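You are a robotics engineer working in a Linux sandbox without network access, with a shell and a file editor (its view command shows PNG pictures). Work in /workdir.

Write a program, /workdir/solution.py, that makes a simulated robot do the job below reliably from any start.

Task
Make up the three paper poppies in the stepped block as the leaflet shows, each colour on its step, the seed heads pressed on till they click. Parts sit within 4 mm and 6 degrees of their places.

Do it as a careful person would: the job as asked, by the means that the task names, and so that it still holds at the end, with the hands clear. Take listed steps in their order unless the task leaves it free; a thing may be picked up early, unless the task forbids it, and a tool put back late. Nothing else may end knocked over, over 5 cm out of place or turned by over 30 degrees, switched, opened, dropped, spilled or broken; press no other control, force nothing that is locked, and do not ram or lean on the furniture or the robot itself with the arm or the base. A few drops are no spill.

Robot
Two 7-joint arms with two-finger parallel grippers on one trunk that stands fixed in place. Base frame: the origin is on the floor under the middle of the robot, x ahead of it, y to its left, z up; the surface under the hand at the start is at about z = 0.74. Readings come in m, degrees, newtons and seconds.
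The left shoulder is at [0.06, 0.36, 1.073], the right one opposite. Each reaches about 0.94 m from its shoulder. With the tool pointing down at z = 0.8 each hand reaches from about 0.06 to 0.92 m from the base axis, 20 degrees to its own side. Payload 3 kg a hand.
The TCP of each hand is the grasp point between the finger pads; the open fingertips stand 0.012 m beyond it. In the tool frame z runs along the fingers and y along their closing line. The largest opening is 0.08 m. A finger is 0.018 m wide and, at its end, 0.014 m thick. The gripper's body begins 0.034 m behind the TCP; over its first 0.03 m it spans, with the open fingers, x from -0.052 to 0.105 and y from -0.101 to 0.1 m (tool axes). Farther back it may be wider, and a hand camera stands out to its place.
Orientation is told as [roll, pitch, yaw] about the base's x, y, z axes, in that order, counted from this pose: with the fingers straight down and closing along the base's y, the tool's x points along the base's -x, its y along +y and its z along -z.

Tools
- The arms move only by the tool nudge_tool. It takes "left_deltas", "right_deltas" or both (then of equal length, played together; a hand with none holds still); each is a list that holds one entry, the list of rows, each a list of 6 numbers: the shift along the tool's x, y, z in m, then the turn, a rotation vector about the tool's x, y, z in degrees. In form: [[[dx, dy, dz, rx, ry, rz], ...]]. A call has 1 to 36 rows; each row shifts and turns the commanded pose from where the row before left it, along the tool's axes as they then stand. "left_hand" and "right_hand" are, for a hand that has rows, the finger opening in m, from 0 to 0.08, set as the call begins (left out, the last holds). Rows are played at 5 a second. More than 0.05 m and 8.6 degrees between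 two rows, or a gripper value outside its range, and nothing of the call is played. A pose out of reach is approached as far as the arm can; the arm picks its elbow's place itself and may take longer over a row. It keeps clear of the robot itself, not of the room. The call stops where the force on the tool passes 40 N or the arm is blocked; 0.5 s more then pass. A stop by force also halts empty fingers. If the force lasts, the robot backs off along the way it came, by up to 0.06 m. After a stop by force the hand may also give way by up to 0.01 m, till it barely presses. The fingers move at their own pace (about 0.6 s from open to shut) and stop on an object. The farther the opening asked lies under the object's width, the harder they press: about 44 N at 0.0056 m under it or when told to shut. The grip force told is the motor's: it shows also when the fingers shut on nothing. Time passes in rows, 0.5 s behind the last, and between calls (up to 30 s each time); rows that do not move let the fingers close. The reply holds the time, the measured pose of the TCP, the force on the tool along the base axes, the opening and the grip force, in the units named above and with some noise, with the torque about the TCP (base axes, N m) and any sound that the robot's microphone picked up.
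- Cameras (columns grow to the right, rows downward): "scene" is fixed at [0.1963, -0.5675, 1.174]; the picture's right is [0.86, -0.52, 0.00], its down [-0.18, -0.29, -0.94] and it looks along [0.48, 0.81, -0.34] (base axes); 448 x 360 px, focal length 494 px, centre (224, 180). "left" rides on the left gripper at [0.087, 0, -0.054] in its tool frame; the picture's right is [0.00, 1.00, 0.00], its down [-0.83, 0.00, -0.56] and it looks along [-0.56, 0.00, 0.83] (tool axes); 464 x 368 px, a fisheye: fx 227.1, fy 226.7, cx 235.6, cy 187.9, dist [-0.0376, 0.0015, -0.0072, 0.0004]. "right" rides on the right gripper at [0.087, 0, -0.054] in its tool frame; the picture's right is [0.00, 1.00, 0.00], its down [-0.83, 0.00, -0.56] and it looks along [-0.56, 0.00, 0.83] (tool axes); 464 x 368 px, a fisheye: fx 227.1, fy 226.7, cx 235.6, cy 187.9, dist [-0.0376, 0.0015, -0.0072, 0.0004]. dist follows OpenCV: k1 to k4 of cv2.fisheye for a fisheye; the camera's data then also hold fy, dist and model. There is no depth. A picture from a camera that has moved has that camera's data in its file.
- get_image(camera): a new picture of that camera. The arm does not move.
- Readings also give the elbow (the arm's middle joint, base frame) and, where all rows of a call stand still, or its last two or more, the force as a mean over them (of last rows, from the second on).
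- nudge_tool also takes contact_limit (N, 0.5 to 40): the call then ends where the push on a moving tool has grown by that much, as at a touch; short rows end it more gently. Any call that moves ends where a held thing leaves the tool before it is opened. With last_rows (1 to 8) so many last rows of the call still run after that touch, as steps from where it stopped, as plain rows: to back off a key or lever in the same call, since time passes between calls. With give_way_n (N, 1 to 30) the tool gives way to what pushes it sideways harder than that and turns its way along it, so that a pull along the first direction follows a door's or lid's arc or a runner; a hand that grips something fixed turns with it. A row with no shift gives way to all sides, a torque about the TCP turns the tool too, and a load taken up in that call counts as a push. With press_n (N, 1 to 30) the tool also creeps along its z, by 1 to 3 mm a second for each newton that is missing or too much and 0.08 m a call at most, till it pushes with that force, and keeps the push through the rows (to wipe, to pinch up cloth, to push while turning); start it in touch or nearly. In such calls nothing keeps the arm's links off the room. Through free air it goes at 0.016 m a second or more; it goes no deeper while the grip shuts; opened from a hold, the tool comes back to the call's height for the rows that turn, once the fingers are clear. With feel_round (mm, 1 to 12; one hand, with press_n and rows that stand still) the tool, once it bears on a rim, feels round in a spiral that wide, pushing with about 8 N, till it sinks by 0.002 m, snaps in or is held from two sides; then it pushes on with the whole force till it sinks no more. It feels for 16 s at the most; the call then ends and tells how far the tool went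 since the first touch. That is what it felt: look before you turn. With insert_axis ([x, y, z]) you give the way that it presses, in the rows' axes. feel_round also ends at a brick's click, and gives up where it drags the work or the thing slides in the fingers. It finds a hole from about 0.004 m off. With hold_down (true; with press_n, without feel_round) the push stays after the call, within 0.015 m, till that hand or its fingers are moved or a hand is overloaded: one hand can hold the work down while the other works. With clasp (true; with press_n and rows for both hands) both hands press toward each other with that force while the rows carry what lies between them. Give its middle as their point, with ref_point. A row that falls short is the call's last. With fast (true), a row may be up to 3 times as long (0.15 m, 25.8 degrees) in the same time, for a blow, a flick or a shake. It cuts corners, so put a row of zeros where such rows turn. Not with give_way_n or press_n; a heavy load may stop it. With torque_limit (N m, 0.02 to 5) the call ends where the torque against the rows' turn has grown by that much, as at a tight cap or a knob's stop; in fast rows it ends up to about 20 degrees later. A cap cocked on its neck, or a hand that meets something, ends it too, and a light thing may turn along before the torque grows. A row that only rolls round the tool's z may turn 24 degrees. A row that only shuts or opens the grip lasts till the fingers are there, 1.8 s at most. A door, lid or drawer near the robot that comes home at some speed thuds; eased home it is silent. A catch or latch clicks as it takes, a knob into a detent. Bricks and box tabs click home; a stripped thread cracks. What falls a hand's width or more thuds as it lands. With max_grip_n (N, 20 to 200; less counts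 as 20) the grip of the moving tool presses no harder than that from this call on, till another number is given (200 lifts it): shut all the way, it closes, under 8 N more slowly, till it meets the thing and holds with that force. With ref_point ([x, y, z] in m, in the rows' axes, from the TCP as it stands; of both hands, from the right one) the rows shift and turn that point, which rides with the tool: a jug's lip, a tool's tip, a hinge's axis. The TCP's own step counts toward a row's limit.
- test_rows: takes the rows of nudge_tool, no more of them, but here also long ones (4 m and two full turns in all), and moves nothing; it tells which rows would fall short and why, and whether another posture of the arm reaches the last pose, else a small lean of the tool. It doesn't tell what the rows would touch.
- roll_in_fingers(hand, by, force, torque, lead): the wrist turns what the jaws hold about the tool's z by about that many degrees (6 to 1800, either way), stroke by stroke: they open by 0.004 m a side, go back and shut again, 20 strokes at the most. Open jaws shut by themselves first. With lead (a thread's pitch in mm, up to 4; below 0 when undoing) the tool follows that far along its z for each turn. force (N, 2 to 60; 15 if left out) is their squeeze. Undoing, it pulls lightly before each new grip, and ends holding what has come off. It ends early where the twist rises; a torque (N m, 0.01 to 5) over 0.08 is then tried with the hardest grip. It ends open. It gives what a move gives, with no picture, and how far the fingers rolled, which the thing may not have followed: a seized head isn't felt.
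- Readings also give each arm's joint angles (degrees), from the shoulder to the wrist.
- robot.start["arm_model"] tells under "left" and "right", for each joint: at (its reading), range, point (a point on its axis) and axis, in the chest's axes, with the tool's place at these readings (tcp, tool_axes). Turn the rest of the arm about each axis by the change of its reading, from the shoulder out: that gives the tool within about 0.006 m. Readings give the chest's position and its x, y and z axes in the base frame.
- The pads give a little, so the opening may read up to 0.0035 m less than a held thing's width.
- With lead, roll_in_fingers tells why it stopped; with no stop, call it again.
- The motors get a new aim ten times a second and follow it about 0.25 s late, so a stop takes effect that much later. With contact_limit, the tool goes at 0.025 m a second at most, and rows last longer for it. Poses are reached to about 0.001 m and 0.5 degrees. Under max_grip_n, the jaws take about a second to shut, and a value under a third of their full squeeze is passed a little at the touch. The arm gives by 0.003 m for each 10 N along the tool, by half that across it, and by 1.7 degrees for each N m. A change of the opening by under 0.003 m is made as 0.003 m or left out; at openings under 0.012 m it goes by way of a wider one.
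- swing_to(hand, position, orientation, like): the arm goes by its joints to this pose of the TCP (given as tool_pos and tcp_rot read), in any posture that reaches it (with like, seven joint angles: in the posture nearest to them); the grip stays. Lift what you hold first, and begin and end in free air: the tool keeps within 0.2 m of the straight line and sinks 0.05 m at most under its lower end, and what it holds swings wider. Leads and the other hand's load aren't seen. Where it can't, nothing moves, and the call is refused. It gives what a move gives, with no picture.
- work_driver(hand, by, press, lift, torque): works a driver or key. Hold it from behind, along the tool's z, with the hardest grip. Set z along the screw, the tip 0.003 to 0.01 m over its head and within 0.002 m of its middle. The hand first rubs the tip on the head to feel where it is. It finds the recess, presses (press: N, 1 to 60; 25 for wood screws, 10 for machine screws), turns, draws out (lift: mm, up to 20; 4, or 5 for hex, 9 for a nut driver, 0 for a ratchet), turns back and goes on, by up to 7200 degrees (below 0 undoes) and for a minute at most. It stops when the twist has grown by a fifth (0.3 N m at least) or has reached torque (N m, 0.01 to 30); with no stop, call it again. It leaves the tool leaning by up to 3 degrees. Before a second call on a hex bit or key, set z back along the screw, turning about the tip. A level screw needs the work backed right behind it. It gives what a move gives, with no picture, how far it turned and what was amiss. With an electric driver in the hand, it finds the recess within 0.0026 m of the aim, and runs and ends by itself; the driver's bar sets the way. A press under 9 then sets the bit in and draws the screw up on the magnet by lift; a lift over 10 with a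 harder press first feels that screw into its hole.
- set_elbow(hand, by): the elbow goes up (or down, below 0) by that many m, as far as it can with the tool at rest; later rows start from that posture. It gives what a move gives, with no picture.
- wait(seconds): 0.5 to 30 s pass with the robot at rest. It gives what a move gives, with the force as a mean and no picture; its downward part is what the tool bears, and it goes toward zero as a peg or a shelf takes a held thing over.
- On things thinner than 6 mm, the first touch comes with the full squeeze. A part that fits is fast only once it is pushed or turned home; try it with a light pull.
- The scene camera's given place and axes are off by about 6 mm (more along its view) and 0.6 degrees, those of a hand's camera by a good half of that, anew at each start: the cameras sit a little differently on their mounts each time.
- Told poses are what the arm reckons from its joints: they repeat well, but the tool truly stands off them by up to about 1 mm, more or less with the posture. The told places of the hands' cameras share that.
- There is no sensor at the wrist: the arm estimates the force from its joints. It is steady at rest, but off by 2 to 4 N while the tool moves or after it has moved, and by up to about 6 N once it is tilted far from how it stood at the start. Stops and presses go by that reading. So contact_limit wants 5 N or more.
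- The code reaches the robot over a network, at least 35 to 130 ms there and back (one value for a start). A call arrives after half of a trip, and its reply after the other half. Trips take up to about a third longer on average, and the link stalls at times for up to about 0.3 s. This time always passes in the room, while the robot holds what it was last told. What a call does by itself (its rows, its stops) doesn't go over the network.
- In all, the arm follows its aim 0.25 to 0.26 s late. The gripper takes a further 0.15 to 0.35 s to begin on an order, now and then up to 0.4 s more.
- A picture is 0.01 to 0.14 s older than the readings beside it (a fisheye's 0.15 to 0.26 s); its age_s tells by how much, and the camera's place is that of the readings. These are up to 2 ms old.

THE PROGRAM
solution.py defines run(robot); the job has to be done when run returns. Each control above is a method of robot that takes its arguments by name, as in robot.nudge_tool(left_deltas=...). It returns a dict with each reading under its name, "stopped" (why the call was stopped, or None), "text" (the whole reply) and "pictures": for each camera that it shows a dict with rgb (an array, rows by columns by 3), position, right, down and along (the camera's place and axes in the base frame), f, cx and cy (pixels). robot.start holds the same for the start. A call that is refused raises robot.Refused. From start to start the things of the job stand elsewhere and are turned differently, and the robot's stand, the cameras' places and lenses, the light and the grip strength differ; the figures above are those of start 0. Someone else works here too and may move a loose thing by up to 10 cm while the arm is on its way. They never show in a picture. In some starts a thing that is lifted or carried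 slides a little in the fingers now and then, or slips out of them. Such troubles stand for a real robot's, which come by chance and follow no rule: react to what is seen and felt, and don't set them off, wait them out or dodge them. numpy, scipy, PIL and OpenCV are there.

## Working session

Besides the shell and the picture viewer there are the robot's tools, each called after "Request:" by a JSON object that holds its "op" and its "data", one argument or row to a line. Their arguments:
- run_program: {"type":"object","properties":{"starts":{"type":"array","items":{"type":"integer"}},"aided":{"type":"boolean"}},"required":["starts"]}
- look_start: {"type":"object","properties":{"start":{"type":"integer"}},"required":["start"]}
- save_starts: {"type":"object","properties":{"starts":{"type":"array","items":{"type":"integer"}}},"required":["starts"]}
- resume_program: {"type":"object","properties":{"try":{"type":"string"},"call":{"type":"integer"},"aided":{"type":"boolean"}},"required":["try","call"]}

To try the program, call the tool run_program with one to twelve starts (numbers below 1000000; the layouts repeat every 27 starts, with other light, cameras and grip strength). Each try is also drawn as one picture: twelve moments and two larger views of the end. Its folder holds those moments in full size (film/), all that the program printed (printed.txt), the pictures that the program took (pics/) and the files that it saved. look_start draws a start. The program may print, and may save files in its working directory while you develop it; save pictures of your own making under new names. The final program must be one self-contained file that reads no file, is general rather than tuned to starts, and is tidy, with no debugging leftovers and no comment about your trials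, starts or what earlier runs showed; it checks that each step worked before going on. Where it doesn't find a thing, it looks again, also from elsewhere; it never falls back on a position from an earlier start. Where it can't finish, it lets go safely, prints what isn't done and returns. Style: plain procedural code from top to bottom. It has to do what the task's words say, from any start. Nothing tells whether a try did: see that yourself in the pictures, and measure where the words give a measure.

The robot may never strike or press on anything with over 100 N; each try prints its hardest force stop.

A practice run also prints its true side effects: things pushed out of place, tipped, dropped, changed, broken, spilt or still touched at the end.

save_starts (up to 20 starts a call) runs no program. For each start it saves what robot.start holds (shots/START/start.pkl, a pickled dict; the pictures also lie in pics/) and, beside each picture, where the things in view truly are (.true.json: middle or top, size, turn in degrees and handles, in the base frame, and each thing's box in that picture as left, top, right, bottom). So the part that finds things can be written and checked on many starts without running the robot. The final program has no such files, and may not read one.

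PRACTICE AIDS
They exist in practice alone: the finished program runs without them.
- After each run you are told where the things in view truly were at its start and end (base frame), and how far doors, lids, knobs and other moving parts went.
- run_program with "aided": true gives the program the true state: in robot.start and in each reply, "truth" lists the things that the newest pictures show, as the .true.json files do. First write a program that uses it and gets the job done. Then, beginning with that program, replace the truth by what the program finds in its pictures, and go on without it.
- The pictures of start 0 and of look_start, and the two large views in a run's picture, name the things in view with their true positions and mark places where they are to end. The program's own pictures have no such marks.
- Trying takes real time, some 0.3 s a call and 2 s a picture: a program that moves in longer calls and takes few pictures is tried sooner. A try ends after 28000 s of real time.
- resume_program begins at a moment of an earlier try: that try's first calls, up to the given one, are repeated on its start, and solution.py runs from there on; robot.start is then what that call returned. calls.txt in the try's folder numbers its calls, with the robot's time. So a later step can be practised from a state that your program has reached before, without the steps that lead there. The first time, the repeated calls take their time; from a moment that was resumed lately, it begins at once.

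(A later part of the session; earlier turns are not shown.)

```bash
cd /workdir && cat dev/p5*.py dev/dbg.py
```

```text
# ---------------------------------------------------------------- the survey

SURVEY = {'left': [(0.42, 0.3, 0), (0.42, 0.55, 0), (0.74, 0.55, 0), (0.79, 0.42, 180), (0.78, 0.14, 180),
                   (0.7, 0.2, 0), (0.42, 0.08, 0)],
          'right': [(0.42, -0.15, 0), (0.6, 0.0, 0), (0.78, -0.12, 180), (0.74, -0.15, 0)]}
SEEN = 0.5


def in_hand(job):
    """The held part as a thing in the room, in a list that is empty if nothing is held."""
    held = job['held']
    return [{'kind': held['kind'], 'pose': tool(job, held['hand']) @ held['pose']}] if held else []


def look_round(job, shift, sideways):
    views = []
    for hand, places in SURVEY.items():
        park(job, OTHER[hand])
        shots = []
        for x, y, yaw in places:
            axes = tool_axes(-SIDE[hand] * (yaw + (90 - yaw) * sideways))
            travel(job, hand, frame([x + shift[0], y + shift[1], 1.05], axes))
            shots.append((snapshot(job, hand), tool(job, hand), in_hand(job)))
        if hand not in job['mount']:
            pictures = [shot[0] for shot in shots]
            job['wood'][hand] = np.median(pictures[0]['rgb'][20:200, 90:380], (0, 1))
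            job['mount'][hand], match = camera_mount(pictures, job['wood'][hand])
            if match < SEEN:
                job['mount'][hand] = CAMERA
        views += [hide_things(view_of(job, hand, picture, pose, opening_of(job, hand)), held)
                  for picture, pose, held in shots]
    return views


def still_needed(job):
    kinds = [kind for step in range(3) for kind in recipe(step)[len(job['built'][step]):]]
    for thing in in_hand(job):
        kinds.remove(thing['kind'])
    return kinds


def without_flowers(job, views):
    built = [thing for step in range(3) for thing in flower(job, step, job['built'][step])]
    return [hide_things(view, built) for view in views]


def find_block(job, views):
    """The block's pose and match; it is looked for where it was, too, since flowers hide much of it."""
    guesses = [pose for pose, _ in detect('block', views)] + ([job['block']] if 'block' in job else [])
    found = [fit_resting('block', guess, without_flowers({**job, 'block': guess}, nearest_views(views, guess)))
             for guess in guesses]
    return max(found, key=lambda tried: tried[1], default=(None, 0))


def find_loose(job, views):
    views = without_flowers(job, views)
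    needed, parts = still_needed(job), []
    for kind in dict.fromkeys(needed):
        found = []
        for pose, match in detect(kind, views):
            if match > SEEN and all(apart(pose, other) > 0.015 for other in found):
                found.append(pose)
        parts += [{'kind': kind, 'pose': pose} for pose in found[:needed.count(kind)]]
    return parts


def survey(job):
    """Finds the block, the loose parts and what else is in the way; looks from elsewhere while some are missing."""
    views = []
    for shift, sideways in (((0, 0), 0), ((-0.06, -0.05), 0.5), ((-0.03, 0.05), 1)):
        views += look_round(job, shift, sideways)
        block, match = find_block(job, views)
        if match > SEEN:
            job['block'] = block
            job['loose'] = find_loose(job, views)
            if len(job['loose']) == len(still_needed(job)):
                break
    if match <= SEEN:
        raise Trouble('the block is not to be seen')
    job.setdefault('builder', 'left' if job['block'][1, 3] > 0 else 'right')
    stems = sorted((part['pose'][:3, 3] for part in job['loose'] if part['kind'] == 'stem'), key=lambda foot: foot[1])
    if len(stems) == 3:
        rack = frame([*stems[1][:2], TABLE], turn('z', heading(stems[2] - stems[0])))
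        job['fixtures'] = [{'kind': 'rack', 'pose': rack}]
    job['unknown'] = unknown_things(views, things_there(job))
    job['bare'] = from_above(views, 'table', 0) > 0
    job['surveyed'] = True


# ---------------------------------------------------------------- taking parts up and setting them down

def close_look(part, views):
    """The pose of a loose part from close views."""
    kind, pose = part['kind'], part['pose']
    if kind == 'stem':
        found = fit(SHAPES[kind], pose, views, np.array([4, 4, 0.5]), np.array([1, 1, 0]), reach=12)
    else:
        guesses = [pose]
        if len(views) == 1:
            guesses += resting_guesses(kind, middle(kind, pose)[:2], heading(pose[:3, 2 if kind == 'head' else 0]))
        found = max((fit_resting(kind, guess, views, 12) for guess in guesses), key=lambda tried: tried[1])
    if found[1] < SEEN or np.linalg.norm(middle(kind, found[0]) - middle(kind, pose)) > 0.015:
        raise Trouble(f'the {kind} is not where it was')
    return found[0]


def nearest_grasp(part, like, for_building):
    return min(grasps(part, for_building), key=lambda pose: np.linalg.norm(pose[:3, :3] - like[:3, :3]))


def check_hold(job):
    least, most = facts(job['held']['kind'])['holding']
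    if not least < opening_of(job, job['held']['hand']) < most:
        kind, job['held'] = job['held']['kind'], None
        raise Trouble(f'the {kind} is not in the hand')


def take_up(job, part, rated, for_building):
    """Takes a loose part with the first of the rated grasps that the arm reaches."""
    kind, how = part['kind'], facts(part['kind'])
    hand, planned = next(((hand, pose) for _, hand, pose in rated if in_reach(job, hand, pose)), (None, None))
    if hand is None:
        raise Trouble(f'no hand can get at the {kind}')
    park(job, OTHER[hand])
    travel(job, hand, shifted(planned, UP * 0.04), opening=how['free'], max_grip_n=how['force'])
    views = [look(job, hand)]
    part['pose'] = close_look(part, views)
    grasp = nearest_grasp(part, planned, for_building)
    if angle(grasp[:3, 1], planned[:3, 1]) > 20:
        return
    move(job, hand, shifted(grasp, UP * 0.034))
    if feel_to(job, hand, grasp) > 0.003:
        raise Trouble(f'something is in the way at the {kind}')
    views.append(look(job, hand))
    part['pose'] = close_look(part, views)
    settle(job, hand, frame(nearest_grasp(part, grasp, for_building)[:3, 3], grasp[:3, :3]))
    width = set_fingers(job, hand, how['shut'], how['force'])
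    if not how['holding'][0] < width < how['holding'][1]:
        set_fingers(job, hand, how['free'])
        raise Trouble(f'the fingers missed the {kind}')
    job['loose'] = [other for other in job['loose'] if other is not part]
    job['held'] = {'kind': kind, 'hand': hand, 'pose': np.linalg.inv(tool(job, hand)) @ part['pose'],
                   'rested': part['pose'], 'for_building': for_building}
    move(job, hand, shifted(tool(job, hand), UP * 0.04), step=0.01)
    check_hold(job)


def set_down(job):
    held = job['held']
    kind, hand = held['kind'], held['hand']
    spot = free_spot(job, hand, {'kind': kind, 'pose': held['rested']}, held['pose'])
    park(job, OTHER[hand])
    travel(job, hand, shifted(spot, UP * 0.025))
    check_hold(job)
    feel_to(job, hand, shifted(spot, UP * 0.001))
    set_fingers(job, hand, facts(kind)['free'])
    part = {'kind': kind, 'pose': spot @ held['pose']}
    job['held'] = None
    job['loose'].append(part)
    move(job, hand, shifted(spot, UP * 0.045), step=0.015)
    part['pose'] = close_look(part, [look(job, hand)])


def make_room(job, kind):
    """Moves the parts to free spots that could not be taken up well where they lie."""
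    for part in list(job['loose']):
        if part.get('moved', 0) < 2 and should_move(job, part, part['kind'] == kind):
            take_up(job, part, rated_grasps(job, part, surroundings(things_there(job, part)), False), False)
            if job['held']:
                set_down(job)
                job['loose'][-1]['moved'] = part.get('moved', 0) + 1


def fetch(job, kind, step):
    choices = [(part, building_grasps(job, part, step)) for part in job['loose'] if part['kind'] == kind]
    choices = [(part, rated) for part, rated in choices if rated]
    if not choices:
        raise Trouble(f'no {kind} is within reach')
    take_up(job, *max(choices, key=lambda choice: choice[1][0][0]), True)


# ---------------------------------------------------------------- building

PLANTED = [(lathe((4.3, 24), (4.3, 112)), 'green'), *SHAPES['stem'][1:]]
SEARCH = [np.zeros(3)] + [turn('z', a) @ [r, 0, 0] for r, stride in ((1.6, 60), (3, 40)) for a in range(0, 360, stride)]


def tipped(a, b):
    """The least rotation that brings direction a to direction b."""
    return Rotation.align_vectors([b], [a])[0].as_matrix()


def squared(kind, pose):
    """A part's pose in the hand once the pads have centred it."""
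    point = carry(pose, UP * facts(kind)['grip'])
    return frame(point * [1, 0, 1], tipped(pose[:3, 2], pose[:3, 2] * [1, 0, 1])) @ frame(-point) @ pose


def measure_hold(job, views):
    """Fits the held part in the hand's own axes: it may have slid or swung between the pads."""
    held = job['held']
    views = [{**view, 'pose': job['mount'][held['hand']]} for view in views]
    guess = squared(held['kind'], held['pose'])
    spin = 0 if held['kind'] in ('stem', 'head') else 3
    about = frame(carry(guess, UP * facts(held['kind'])['grip']))
    held['pose'], match = fit(SHAPES[held['kind']], guess, views, np.array([0.3, 0.3, 1]), np.array([0.3, 1, spin]),
                              about=about, reach=10)
    if match < 0.3:
        raise Trouble(f"the {held['kind']} does not sit in the hand as it should")


def hand_over(job):
    """The other hand holds the head by its black end; the builder takes it by the top."""
    taker = job['builder']
    giver = OTHER[taker]
    park(job, taker)
    travel(job, giver, frame((0.45, 0, 1.0), tool_axes(-90 * SIDE[giver], -45)))
    check_hold(job)
    measure_hold(job, [look(job, giver)])
    head = in_hand(job)[0]['pose']
    axes = tool_axes(-90 * SIDE[taker], -45)
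    grasp = frame(carry(head, HEAD_TO_PRESS[:3, 3]), tipped(axes[:, 2], -head[:3, 2]) @ axes)
    views = []
    for aside in (-0.02, 0.02):
        move(job, taker, grasp @ frame([0, aside, -0.045]), opening=0.034)
        views.append(look(job, taker))
    head, match = fit(SHAPES['head'][1:], head, views, 2, 0.5, about=grasp, reach=10)
    if match < 0.3:
        raise Trouble('the head is not seen in the other hand')
    grasp = frame(carry(head, HEAD_TO_PRESS[:3, 3]), grasp[:3, :3])
    settle(job, taker, grasp @ frame([0, 0, -0.018]))
    if feel_to(job, taker, grasp) > 0.003:
        raise Trouble('the hands touch')
    if not 0.013 < set_fingers(job, taker, 0, 200) < 0.02:
        set_fingers(job, taker, 0.034)
        raise Trouble('the fingers missed the head')
    job['held'].update(hand=taker, pose=np.linalg.inv(tool(job, taker)) @ head)
    set_fingers(job, giver, 0.034)
    move(job, taker, grasp @ frame([0, 0, -0.08]), step=0.02)
    check_hold(job)
    park(job, giver)


def find_mouth(job, step, views):
    """Where the next part has to enter: the step's hole, or the tip of the stem that stands in it."""
    built = job['built'][step]
    if not built:
        block, match = fit_resting('block', job['block'], views)
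        if match > SEEN:
            job['block'] = block
            hole = frame(carry(block, HOLES[step]))
            pose, match = fit([(lathe((4.7, 0)), 'hole')], hole, views, np.array([1, 1, 0.3]), 0, reach=4)
        point = np.zeros(3)
    elif len(built) < 3:
        shape = PLANTED + [(carry(frame(UP * 0.05), SHAPES['collar'][0][0]), 'green')] * (len(built) - 1)
        pose, match = fit(shape, seat_of(job, 'stem', step), views, np.array([1.5, 1.5, 0.4]), np.array([1, 1, 0]))
        point = UP * PARTS['collar']['meets']
    else:
        guesses = [seat_of(job, built[2], step, spin=spin) for spin in (0, 24, 48)]
        pose, match = best_fit(SHAPES[built[2]][:-1], guesses, views, np.array([3, 3, 0.4]), np.array([1, 1, 20]),
                               about=frame(seat_of(job, 'head', step, 'meets')[:3, 3]))
        point = UP * (PARTS['large']['meets'] - PARTS['large']['seat'])
    if match < 0.4:
        raise Trouble(f'the {COLOURS[step]} flower is not where it was')
    return carry(pose, point)


def press_home(job, hand):
    """Presses the head on in small steps till it clicks, and eases off; the hand is kept over the pin."""
    start = tool(job, hand)
    resting = job['reply'][hand + '_contact_force'][2]
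    job['heard'].clear()

    def push(by):
        pose = tool(job, hand)
        goal = shifted(pose, [*(start[:2, 3] - pose[:2, 3]) / 2, -by])
        play(job, hand, rows_through(hand, [pose, goal], 0.001) + STILL * 2)
        job['aim'][hand] = tool(job, hand)
        return job['reply'][hand + '_contact_force'][2] - resting

    force = 0
    for _ in range(16):
        force = push(0.0015)
        if job['heard'] or force > 34 or start[2, 3] - tool(job, hand)[2, 3] > 0.009:
            break
    for _ in range(8):
        if force > 3:
            force = push(-0.002)
    return any('snap' in sound or 'click' in sound for sound in job['heard'])


def check_seated(job, kind, step, view):
    """Makes sure from a picture that a part sits on its stem; a small cup is hidden by the large one."""
    kind = recipe(step)[2] if kind.startswith('small') else kind
    shape = {'stem': PLANTED, 'head': SHAPES['head'][1:]}.get(kind, SHAPES[kind])
    seat = seat_of(job, kind, step)
    guesses = [seat_of(job, kind, step, spin=spin) for spin in ((0, 24, 48) if 'large' in kind else (0,))]
    pose, match = best_fit(shape, guesses, [view], np.array([2, 2, 2]), np.array([2, 2, 15]))
    if match < 0.4 or np.linalg.norm(pose[:3, 3] - seat[:3, 3]) > 0.006 or angle(pose[:3, 2], UP) > 8:
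        raise Trouble(f'the {kind} does not sit on the {COLOURS[step]} flower')


def put_on(job, step):
    held = job['held']
    kind, hand, how = held['kind'], held['hand'], facts(held['kind'])
    rating, spin = best_spin(job, kind, step, held['pose'], surroundings(things_there(job, but_step=step)))
    if rating == -np.inf:
        raise Trouble(f'the hand cannot bring the {kind} to its place')
    entry = seat_of(job, kind, step, 'meets', spin)
    over = shifted(entry, UP * 0.026) @ np.linalg.inv(squared(kind, held['pose']))
    park(job, OTHER[hand])
    travel(job, hand, over @ frame([0, -0.025, 0]))
    views = [look(job, hand)]
    move(job, hand, over @ frame([0, 0.025, 0]))
    views.append(look(job, hand))
    check_hold(job)
    measure_hold(job, [hide_things(view, flower(job, step, job['built'][step])) for view in views])
    views = [hide_things(view, [{'kind': kind, 'pose': view['tool'] @ held['pose']}]) for view in views]
    entry = frame(find_mouth(job, step, views), entry[:3, :3]) @ np.linalg.inv(held['pose'])
    depth = how['meets'] - how['let_go']
    move(job, hand, shifted(entry, UP * 0.015))
    height = 0
    for offset in np.multiply(SEARCH, how['play']):
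        settle(job, hand, shifted(entry, offset + UP * (height + 0.004)))
        if feel_to(job, hand, shifted(entry, offset - UP * depth)) < depth / 3 + 0.0005:
            break
        check_hold(job)
        height = tool(job, hand)[2, 3] - entry[2, 3]
    else:
        raise Trouble(f'the {kind} does not go on')
    check_hold(job)
    if kind == 'head' and not press_home(job, hand):
        raise Trouble('the head does not click')
    set_fingers(job, hand, how['loose'])
    job['held'] = None
    move(job, hand, shifted(tool(job, hand), UP * 0.045), step=0.01)
    check_seated(job, kind, step, look(job, hand))
    job['built'][step].append(kind)


def add_part(job, kind, step):
    if not job['surveyed']:
        survey(job)
    if job['held'] and not job['held']['for_building']:
        set_down(job)
    for _ in range(3):
        if not job['held']:
            make_room(job, kind)
            fetch(job, kind, step)
    if not job['held']:
        raise Trouble(f'the {kind} does not lie as it seems to')
    if job['held']['hand'] != job['builder']:
        hand_over(job)
    put_on(job, step)


def recover(job):
    """Gets the hands clear after a trouble, and has the table looked over anew."""
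    job['surveyed'] = False
    for hand in SIDE:
        head_for(job, hand, [aloft(tool(job, hand))], 0.015)
    if job['held']:
        check_hold(job)


def run(robot):
    job = {'robot': robot, 'reply': robot.start, 'heard': [], 'mount': {}, 'wood': {}, 'surveyed': False,
           'loose': [], 'fixtures': [], 'held': None, 'built': [[], [], []]}
    job['aim'] = {hand: tool(job, hand) for hand in SIDE}
    for layer in range(5):
        for step in (2, 1, 0):
            kind = recipe(step)[layer]
            for attempt in range(4):
                try:
                    add_part(job, kind, step)
                    break
                except Trouble as trouble:
                    print(f'{trouble}; trying again')
                    try:
                        recover(job)
                    except Trouble as trouble:
                        print(trouble)
            else:
                print(f'Not done: the {kind} of the {COLOURS[step]} flower and what comes after it.')
                return
    for hand in SIDE:
        park(job, hand)
    print('The three poppies are made up.')


# ================================================================ DEV ONLY
import pickle, time, sys
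np.set_printoptions(precision=1, suppress=True, linewidth=200)
LOG = open('log.txt', 'w'); DBG = {'n': 0, 'truth': None, 'calls': 0}
def log(*a):
    print(*a, file=LOG); LOG.flush()
def wrap(name, before=None, after=None):
    f = globals()[name]
    def g(*a, **k):
        if before: before(*a, **k)
        r = f(*a, **k)
        if after: after(r, *a, **k)
        return r
    globals()[name] = g
def tkind(t):
    n = t['name']
    return n.replace(' petal cup', '') if 'cup' in n else n.split()[-1]
def snapshot(job, hand):
    r = job['robot'].get_image(camera=hand); p = r['pictures'][hand]
    DBG['n'] += 1; DBG['truth'] = r.get('truth')
    st = {k: v for k, v in job['reply'].items() if k not in ('pictures', 'truth')}
    keep = {k: v for k, v in job.items() if k in ('mount', 'wood', 'held', 'built', 'block', 'loose', 'fixtures', 'builder')}
    pickle.dump({'pic': p, 'truth': r.get('truth'), 'state': st, 'hand': hand, 'job': keep, 'why': [f.name for f in __import__('traceback').extract_stack()][-5:]}, open('p%03d.pkl' % DBG['n'], 'wb'))
    log('  pic', DBG['n'], hand)
    return p
def vs(kind, pose):
    if not DBG['truth']: return ''
    c = carry(pose, UP * {'stem': .0685, 'collar': .011, 'head': .0155, 'large': .0145, 'small': .0135}.get(kind.split()[0], .027))
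    ts = [t for t in DBG['truth'] if tkind(t) == kind]
    if not ts: return 'no truth'
    t = min(ts, key=lambda t: np.linalg.norm(c - t['centre']))
    ax = pose[:3, 2] if kind == 'head' else pose[:3, 0]
    return f"est-true {(c - t['centre']) * 1000} tilt {angle(pose[:3, 2], UP):.1f}/{t['tilt']} yaw {heading(ax):.0f}/{t['yaw']}"
def a_play(r, job, hand, rows, opening=None, **o):
    DBG['calls'] += 1
    rp = job['reply']
    ex = [l for l in rp['text'].split('\n') if not l.startswith(('left_', 'right_', 'chest', 'time_s', 'pictures', 'left joints', 'right joints', 'stopped in'))]
    log(f"    t={rp['time_s']:.0f} {hand[0]} n={len(rows)} {[f.name for f in __import__('traceback').extract_stack() if f.name not in ('g','head_for','a_play')][-1]}", np.array(rp[hand + '_tool_pos']) * 1000, rp[hand + '_tcp_rot'], 'F', rp[hand + '_contact_force'], 'op', rp[hand + '_opening'], (r or '')[:110], ex or '')
wrap('play', after=a_play)
def a_fit(r, *a, **k): DBG['match'] = r[1]
wrap('fit', after=a_fit); wrap('best_fit', after=a_fit); wrap('fit_resting', after=a_fit)
wrap('close_look', after=lambda r, part, views: log(f"  close {part['kind']} v{len(views)} m{DBG['match']:.2f} moved {(r[:3, 3] - part['pose'][:3, 3]) * 1000}", vs(part['kind'], r)))
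def b_hold(job, views): DBG['h0'] = squared(job['held']['kind'], job['held']['pose'])
def a_hold(r, job, views):
    h = job['held']; d = h['pose'][:3, 3] - DBG['h0'][:3, 3]
    log(f"  hold {h['kind']} m{DBG['match']:.2f} at {h['pose'][:3, 3] * 1000} change {d * 1000} {angle(h['pose'][:3, 2], DBG['h0'][:3, 2]):.1f}deg", vs(h['kind'], tool(job, h['hand']) @ h['pose']))
wrap('measure_hold', b_hold, a_hold)
wrap('find_mouth', after=lambda r, job, step, views: log(f"  mouth m{DBG['match']:.2f} {r * 1000} off nominal {(r - seat_of(job, job['held']['kind'], step, 'meets')[:3, 3]) * 1000}"))
wrap('check_seated', lambda job, kind, step, view: log('  seated?', kind, vs(kind, seat_of(job, kind, step))), lambda r, *a: log(f"  seated m{DBG['match']:.2f}"))
wrap('take_up', lambda job, part, rated, b: log(f"TAKE {part['kind']} at {part['pose'][:3, 3] * 1000} build={b}", [(round(float(r), 1), h[0], round(heading(p[:3, 1]) - 90), round(angle(p[:3, 2], -UP))) for r, h, p in rated[:3]]))
wrap('put_on', lambda job, step: log('PUT', job['held']['kind'], step, 'call', DBG['calls']))
wrap('set_down', lambda job: log('DOWN', job['held']['kind']))
wrap('hand_over', lambda job: log('OVER'))
wrap('feel_to', after=lambda r, job, hand, goal: log(f'  feel short {(tool(job, hand)[:3, 3] - goal[:3, 3]) * 1000}'))
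wrap('survey', lambda job: log('SURVEY'), lambda r, job: log('SURVEYED', len(job['loose']), 'of', len(still_needed(job)), [np.round((job['mount'][h] - CAMERA)[:3, 3] * 1000, 1) for h in SIDE]))
_init = Trouble.__init__
Trouble.__init__ = lambda self, m: (log('TROUBLE', m, 'match', DBG.get('match')), _init(self, m))[1]
wrap('run', after=lambda r, robot: print('cpu', round(time.process_time()), 'pics', DBG['n'], 'calls', DBG['calls']))

def b_fingers(job, hand, opening, force=20):
    if DBG['truth'] and job['held'] and job['held']['kind'] == 'collar' and opening == PARTS['collar']['loose']:
        snapshot(job, hand); log('  before release', vs('collar', tool(job, hand) @ job['held']['pose']))
wrap('set_fingers', b_fingers)
```

```bash
cd /workdir; cat tmp/off.py; ls runs | tail -30
```

```text
import sys,os,pickle; sys.path[:0]=['/workdir/dev','/workdir/tmp']
import glob
for f in sorted(glob.glob('/workdir/dev/p[1-9].py')): exec(compile(open(f).read(),f,'exec'))
np.set_printoptions(precision=2,suppress=True,linewidth=200)
def ld(f): return pickle.load(open(f,'rb'))
def toolpose(st,h): return frame(st[h+'_tool_pos'],turn('xyz',st[h+'_tcp_rot'])@np.diag([-1.,1,-1]))
def woodof(pic): return np.median(pic['rgb'][20:200,90:380].reshape(-1,3).astype(np.float32),0)
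def draw(view,items,span=None,n=400,gain=150):
    """zoom on items [(shape,pose)]"""
    allp=np.vstack([carry(p,q) for s,p in items[:1] for q,_ in s]);uv=project(view,allp)
    c=(uv.min(0)+uv.max(0))/2;span=span or max(uv.max(0)-uv.min(0))*1.15+10;sc=n/span
    u,v=np.meshgrid(np.arange(n),np.arange(n))
    m=np.stack([c[0]-(u-n/2)/sc,c[1]-(v-n/2)/sc],-1).astype(np.float32)
    im=cv2.remap(view['rgb'],m[...,0],m[...,1],cv2.INTER_CUBIC)
    im=np.ascontiguousarray(np.clip(im*[1.17,1,.75]*gain,0,255).astype(np.uint8)[:,:,::-1])
    for s,p in items:
        P,N,px,off=edges(s,p,view,2.5)
        for q,o in zip(project(view,P),off):
            x=((c-q)*sc+n/2).round().astype(int)
            cv2.circle(im,tuple(int(a) for a in x),1,(255,255,0) if abs(o)<1.5 else (0,0,255),-1)
    return im
def tile(I,cols,out='/workdir/tmp/z.png'):
    I=list(I)
    while len(I)%cols: I.append(np.zeros_like(I[0]))
    cv2.imwrite(out,np.vstack([np.hstack(I[i:i+cols]) for i in range(0,len(I),cols)]))
def txt(im,t): cv2.putText(im,str(t),(2,16),0,.5,(0,255,255),1);return im
def dpose(a,b):
    d=np.linalg.inv(a)@b;return np.r_[d[:3,3]*1000,Rotation.from_matrix(d[:3,:3]).as_rotvec(degrees=True)]
def kind(t):
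    n=t['name']
    return n.replace(' petal cup','') if 'cup' in n else n.split()[-1]
def truepose(t):
    k=kind(t);c=np.array(t['centre']);z0=t['foot_top_z'][0]
    if k=='head' and t['tilt']>45:
        R=turn('z',t['yaw'])@turn('y',90);return frame(c-R[:,2]*.0155,R)
    return frame([c[0],c[1],z0],turn('z',t['yaw']))
def descend(cost,x,step=.5,rounds=3):
    x=np.array(x,float);c=cost(x)
    for r in range(rounds):
        for i in range(len(x)):
            for sg in(1,-1):
                ok=False
                while True:
                    y=x.copy();y[i]+=sg*step;d=cost(y)
                    if d<c: x,c,ok=y,d,True
                    else: break
                if ok: break
        step*=.6
    return x,c
def ecost(o,cap=2.5): return np.minimum(np.nan_to_num(o,nan=cap)**2,cap*cap)
def surveyviews(run,pat='s*.pkl'):
    D=[ld(f) for f in sorted(glob.glob(f'/workdir/runs/{run}/{pat}'))];V=[];TR={}
    for h,ds in(('left',D[:6]),('right',D[6:])):
        wood=woodof(ds[0]['pic']);M,q=camera_mount([d['pic'] for d in ds],wood)
        for d in ds:
            T=toolpose(d['state'],h);V.append(hide(make_view(d['pic'],T@M,wood),finger_pieces(.08)+PALM,T))
            for t in d['truth']: TR[t['name'],tuple(t['centre'])]=t
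    return V,list(TR.values())
def report(k,found,TR):
    o=[]
    for p,q in found:
        ts=[t for t in TR if kind(t)==k];c=middle(k,p)
        t=min(ts,key=lambda t:np.linalg.norm(c[:2]-t['centre'][:2]));e=np.linalg.norm(c[:2]-t['centre'][:2])*1000
        ax=p[:3,2] if k=='head' else p[:3,0];per={'collar':180}.get(k,360)
        ye=(heading(ax)-t['yaw']+per/2)%per-per/2 if k in('head','collar','block') else 0
        o.append(f'{q:.2f}/{e:.1f}mm/{ye:.0f}' if e<15 else f'[{q:.2f} FALSE {c[0]:.2f},{c[1]:.2f}]')
    return f'{k}: '+'  '.join(o)

def pk(run,n):
    return ld(glob.glob(f'/workdir/runs/{run:03d}_start*/p{n:03d}.pkl')[0])
def vw(run,n,job=None):
    d=pk(run,n);job=job or d['job'];h=d['hand']
    return view_of(job,h,d['pic'],toolpose(d['state'],h),d['state'][h+'_opening'])
def raw(run,ns,cols=3,sc=1.2):
    I=[]
    for n in ns:
        d=pk(run,n);i=cv2.resize(d['pic']['rgb'][::-1,::-1,::-1],None,fx=sc,fy=sc,interpolation=cv2.INTER_CUBIC)
        i=np.clip(i*(150/np.percentile(i,80)),0,255).astype(np.uint8)
        I.append(txt(np.ascontiguousarray(i),f"{n} {d['hand']} {d['why'][-3]}"))
    tile(I,cols)
002_start1
004_start0
005_start0
006_start0
007_start0
008_start0
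009_start27
010_start0
011_start0
012_start0
013_start15
013_start2
013_start4
013_start5
014_start27
014_start9
015_start27
016_start0
017_start0
018_start1
018_start3
018_start4
018_start6
018_start7
018_start8
```

```bash
cd /workdir/runs && for s in 1 8; do echo "=== $s"; grep -n 'PUT head' 018_start$s/log.txt; done; awk '/PUT head/{c++} c==1' 018_start8/log.txt | head -60 | cut -c1-220
```

```text
=== 1
480:PUT head 2 call 248
=== 8
555:PUT head 2 call 291
615:PUT head 1 call 330
746:PUT head 1 call 405
829:PUT head 1 call 448
913:PUT head 1 call 492
PUT head 2 call 291
    t=661 l n=12 move [ 707.8  199.8 1029.1] [0.1, -0.1, -58.0] F [0.7, -1.2, 0.1] op 0.0167  
    t=664 l n=4 move [707.2 200.2 938.2] [0.0, -0.1, -58.1] F [2.3, -1.3, -0.2] op 0.0167  
  pic 95 left
    t=665 l n=3 move [750.4 226.5 937.8] [-0.1, 0.0, -58.1] F [0.8, -1.7, -0.8] op 0.0167  
  pic 96 left
  hold head m0.96 at [ 0.3 -0.1 31.5] change [-0.  -0.1  0.9] 0.2deg est-true [-0.8  1.7 -0.2] tilt 0.2/0 yaw 104/-68.0
  mouth m0.93 [728.3 214.7 882. ] off nominal [-0.1  0.7  0.4]
    t=666 l n=2 move [728.8 214.1 928.4] [-0.1, 0.4, -58.0] F [1.0, -1.6, 0.0] op 0.0167  
    t=668 l n=3 move [728.8 213.7 917.2] [-0.1, 0.3, -58.0] F [1.0, -0.8, 1.8] op 0.0167  
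    t=669 l n=2 move [728.8 213.7 917.3] [-0.1, 0.3, -58.0] F [0.9, -1.0, 1.7] op 0.0167  
    t=670 l n=4 feel_to [728.2 214.6 907.2] [-0.1, -0.1, -58.0] F [0.6, -2.3, 1.3] op 0.0167  
  feel short [-0.4  0.2 -0.3]
    t=672 l n=4 push [728.2 214.5 906.9] [-0.1, -0.1, -58.0] F [1.1, -1.8, 1.9] op 0.0167  
    t=673 l n=4 push [728.6 214.5 906.7] [-0.1, -0.2, -58.0] F [1.1, -1.5, 4.4] op 0.0167  
    t=674 l n=4 push [728.3 214.6 906.4] [0.0, -0.2, -58.0] F [1.2, -1.1, 5.8] op 0.0167  
    t=676 l n=4 push [728.6 214.8 906.3] [0.0, -0.3, -58.0] F [0.6, -0.9, 7.3] op 0.0167  
    t=677 l n=4 push [728.7 214.4 906.1] [0.1, -0.4, -58.0] F [0.9, -0.8, 10.1] op 0.0167  
    t=679 l n=4 push [728.8 214.5 906.1] [0.1, -0.4, -58.0] F [0.6, -1.2, 11.6] op 0.0167  
    t=680 l n=4 push [729.1 214.6 905.9] [0.2, -0.5, -58.0] F [0.4, -1.4, 13.4] op 0.0167  
    t=682 l n=4 push [728.8 214.5 905.2] [0.2, -0.4, -57.9] F [1.3, -2.1, 13.1] op 0.0167  ['heard: snap']
    t=683 l n=5 push [728.  214.8 905.1] [0.2, -0.4, -57.9] F [1.6, -1.7, 11.4] op 0.0167  
    t=685 l n=5 push [727.9 214.7 905.1] [0.1, -0.3, -57.9] F [1.9, -1.3, 7.6] op 0.0167  
    t=687 l n=5 push [727.5 214.6 905.3] [0.1, -0.3, -57.9] F [2.2, -1.4, 4.7] op 0.0167  
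    t=688 l n=5 push [727.7 214.6 905.4] [0.0, -0.2, -57.9] F [2.3, -1.4, 2.1] op 0.0167  
    t=691 l n=7 set_fingers [726.6 214.  904.5] [0.0, -0.2, -57.9] F [1.7, -1.1, -0.3] op 0.022  
    t=693 l n=6 move [726.1 213.9 948.6] [0.0, -0.2, -58.0] F [1.2, -2.6, -1.7] op 0.022  
  pic 97 left
  seated? head est-true [-0.6  0.  -2. ] tilt 0.0/0 yaw 114/-68.0
  seated m0.76
TAKE head at [474.  -46.9 748.9] build=True [(3.9, 'r', 7, 0)]
    t=696 l n=13 move [ 420.   499.5 1051.5] [0.3, 0.1, 0.0] F [1.5, -2.0, -0.5] op 0.022  
    t=701 r n=13 move [ 478.   -46.2 1029.6] [0.2, 0.0, 6.4] F [-0.7, -0.7, -0.3] op 0.0437  
    t=704 r n=7 move [477.2 -46.9 793.8] [0.1, 0.0, 6.4] F [-0.1, -0.5, -0.8] op 0.0437  
  pic 98 right
  close head v1 m0.90 moved [-0.1 -1.1  0. ] est-true [-1.8 -1.4 -0.1] tilt 90.0/90 yaw 6/-83.0
    t=706 r n=2 move [478.3 -48.1 787.5] [0.2, 0.0, 6.4] F [0.1, -1.0, -0.2] op 0.0437  
    t=708 r n=10 feel_to [477.8 -48.  753.6] [-0.4, -0.1, 6.3] F [0.3, 0.0, 0.5] op 0.0437  
  feel short [-0.5 -0.4 -0.4]
  pic 99 right
  close head v2 m0.84 moved [-0.3 -0.1 -0.1] est-true [-2.1 -1.3 -0.1] tilt 90.0/90 yaw 7/-83.0
    t=710 r n=2 move [477.8 -48.  753.7] [-0.4, -0.1, 6.3] F [0.3, 0.1, 0.5] op 0.0437  
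    t=713 r n=7 set_fingers [477.9 -47.9 753.7] [0.1, 0.1, 5.9] F [0.3, 0.1, 0.2] op 0.0163  
    t=714 r n=5 move [478.4 -48.4 793.5] [0.1, 0.1, 5.8] F [1.3, 0.0, -1.2] op 0.0163  
OVER
    t=720 r n=24 move [ 450.6   -0.  1030.5] [0.4, -45.2, 89.4] F [-0.1, 0.6, -0.6] op 0.0163  
    t=722 r n=2 move [449.5  -0.5 999.5] [0.0, -44.9, 90.1] F [-0.1, 0.8, -0.4] op 0.0163  
  pic 100 right
  hold head m0.62 at [4.3 0.1 4.6] change [-0.   0.1 -0.2] 0.2deg est-true [-0.6 -2.3 -0.9] tilt 45.2/45 yaw 90/-58.0
    t=726 l n=18 move [ 428.2   52.8 1046.5] [-0.1, -45.0, -89.9] F [1.7, -1.5, 2.2] op 0.0338  
  pic 101 left
    t=727 l n=2 move [ 468.7   53.3 1047.1] [-0.1, -45.1, -89.8] F [1.3, -2.0, 0.7] op 0.0338  
  pic 102 left
    t=729 l n=5 move [ 449.5   37.9 1027.3] [-0.1, -45.1, -89.8] F [2.7, -2.0, 1.9] op 0.0338  
    t=731 l n=6 feel_to [ 449.5   24.1 1014.9] [-0.1, -45.0, -89.8] F [2.8, -0.7, 1.2] op 0.0338  
  feel short [ 0.  -0.5  0. ]
    t=733 l n=7 set_fingers [ 449.7   24.2 1014.9] [-0.1, -45.1, -89.8] F [3.5, -0.6, 1.1] op 0.0167  
    t=736 r n=7 set_fingers [449.7  -0.4 999.7] [0.0, -44.9, 90.1] F [0.3, 1.1, -0.7] op 0.0342  
    t=738 l n=6 move [ 449.3   81.5 1071.5] [-0.1, -45.0, -89.8] F [2.1, -2.7, 0.5] op 0.0167  
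    t=742 r n=19 move [ 420.  -500.7 1049.5] [0.1, 0.1, 0.0] F [1.1, -0.2, -0.1] op 0.0342  
```

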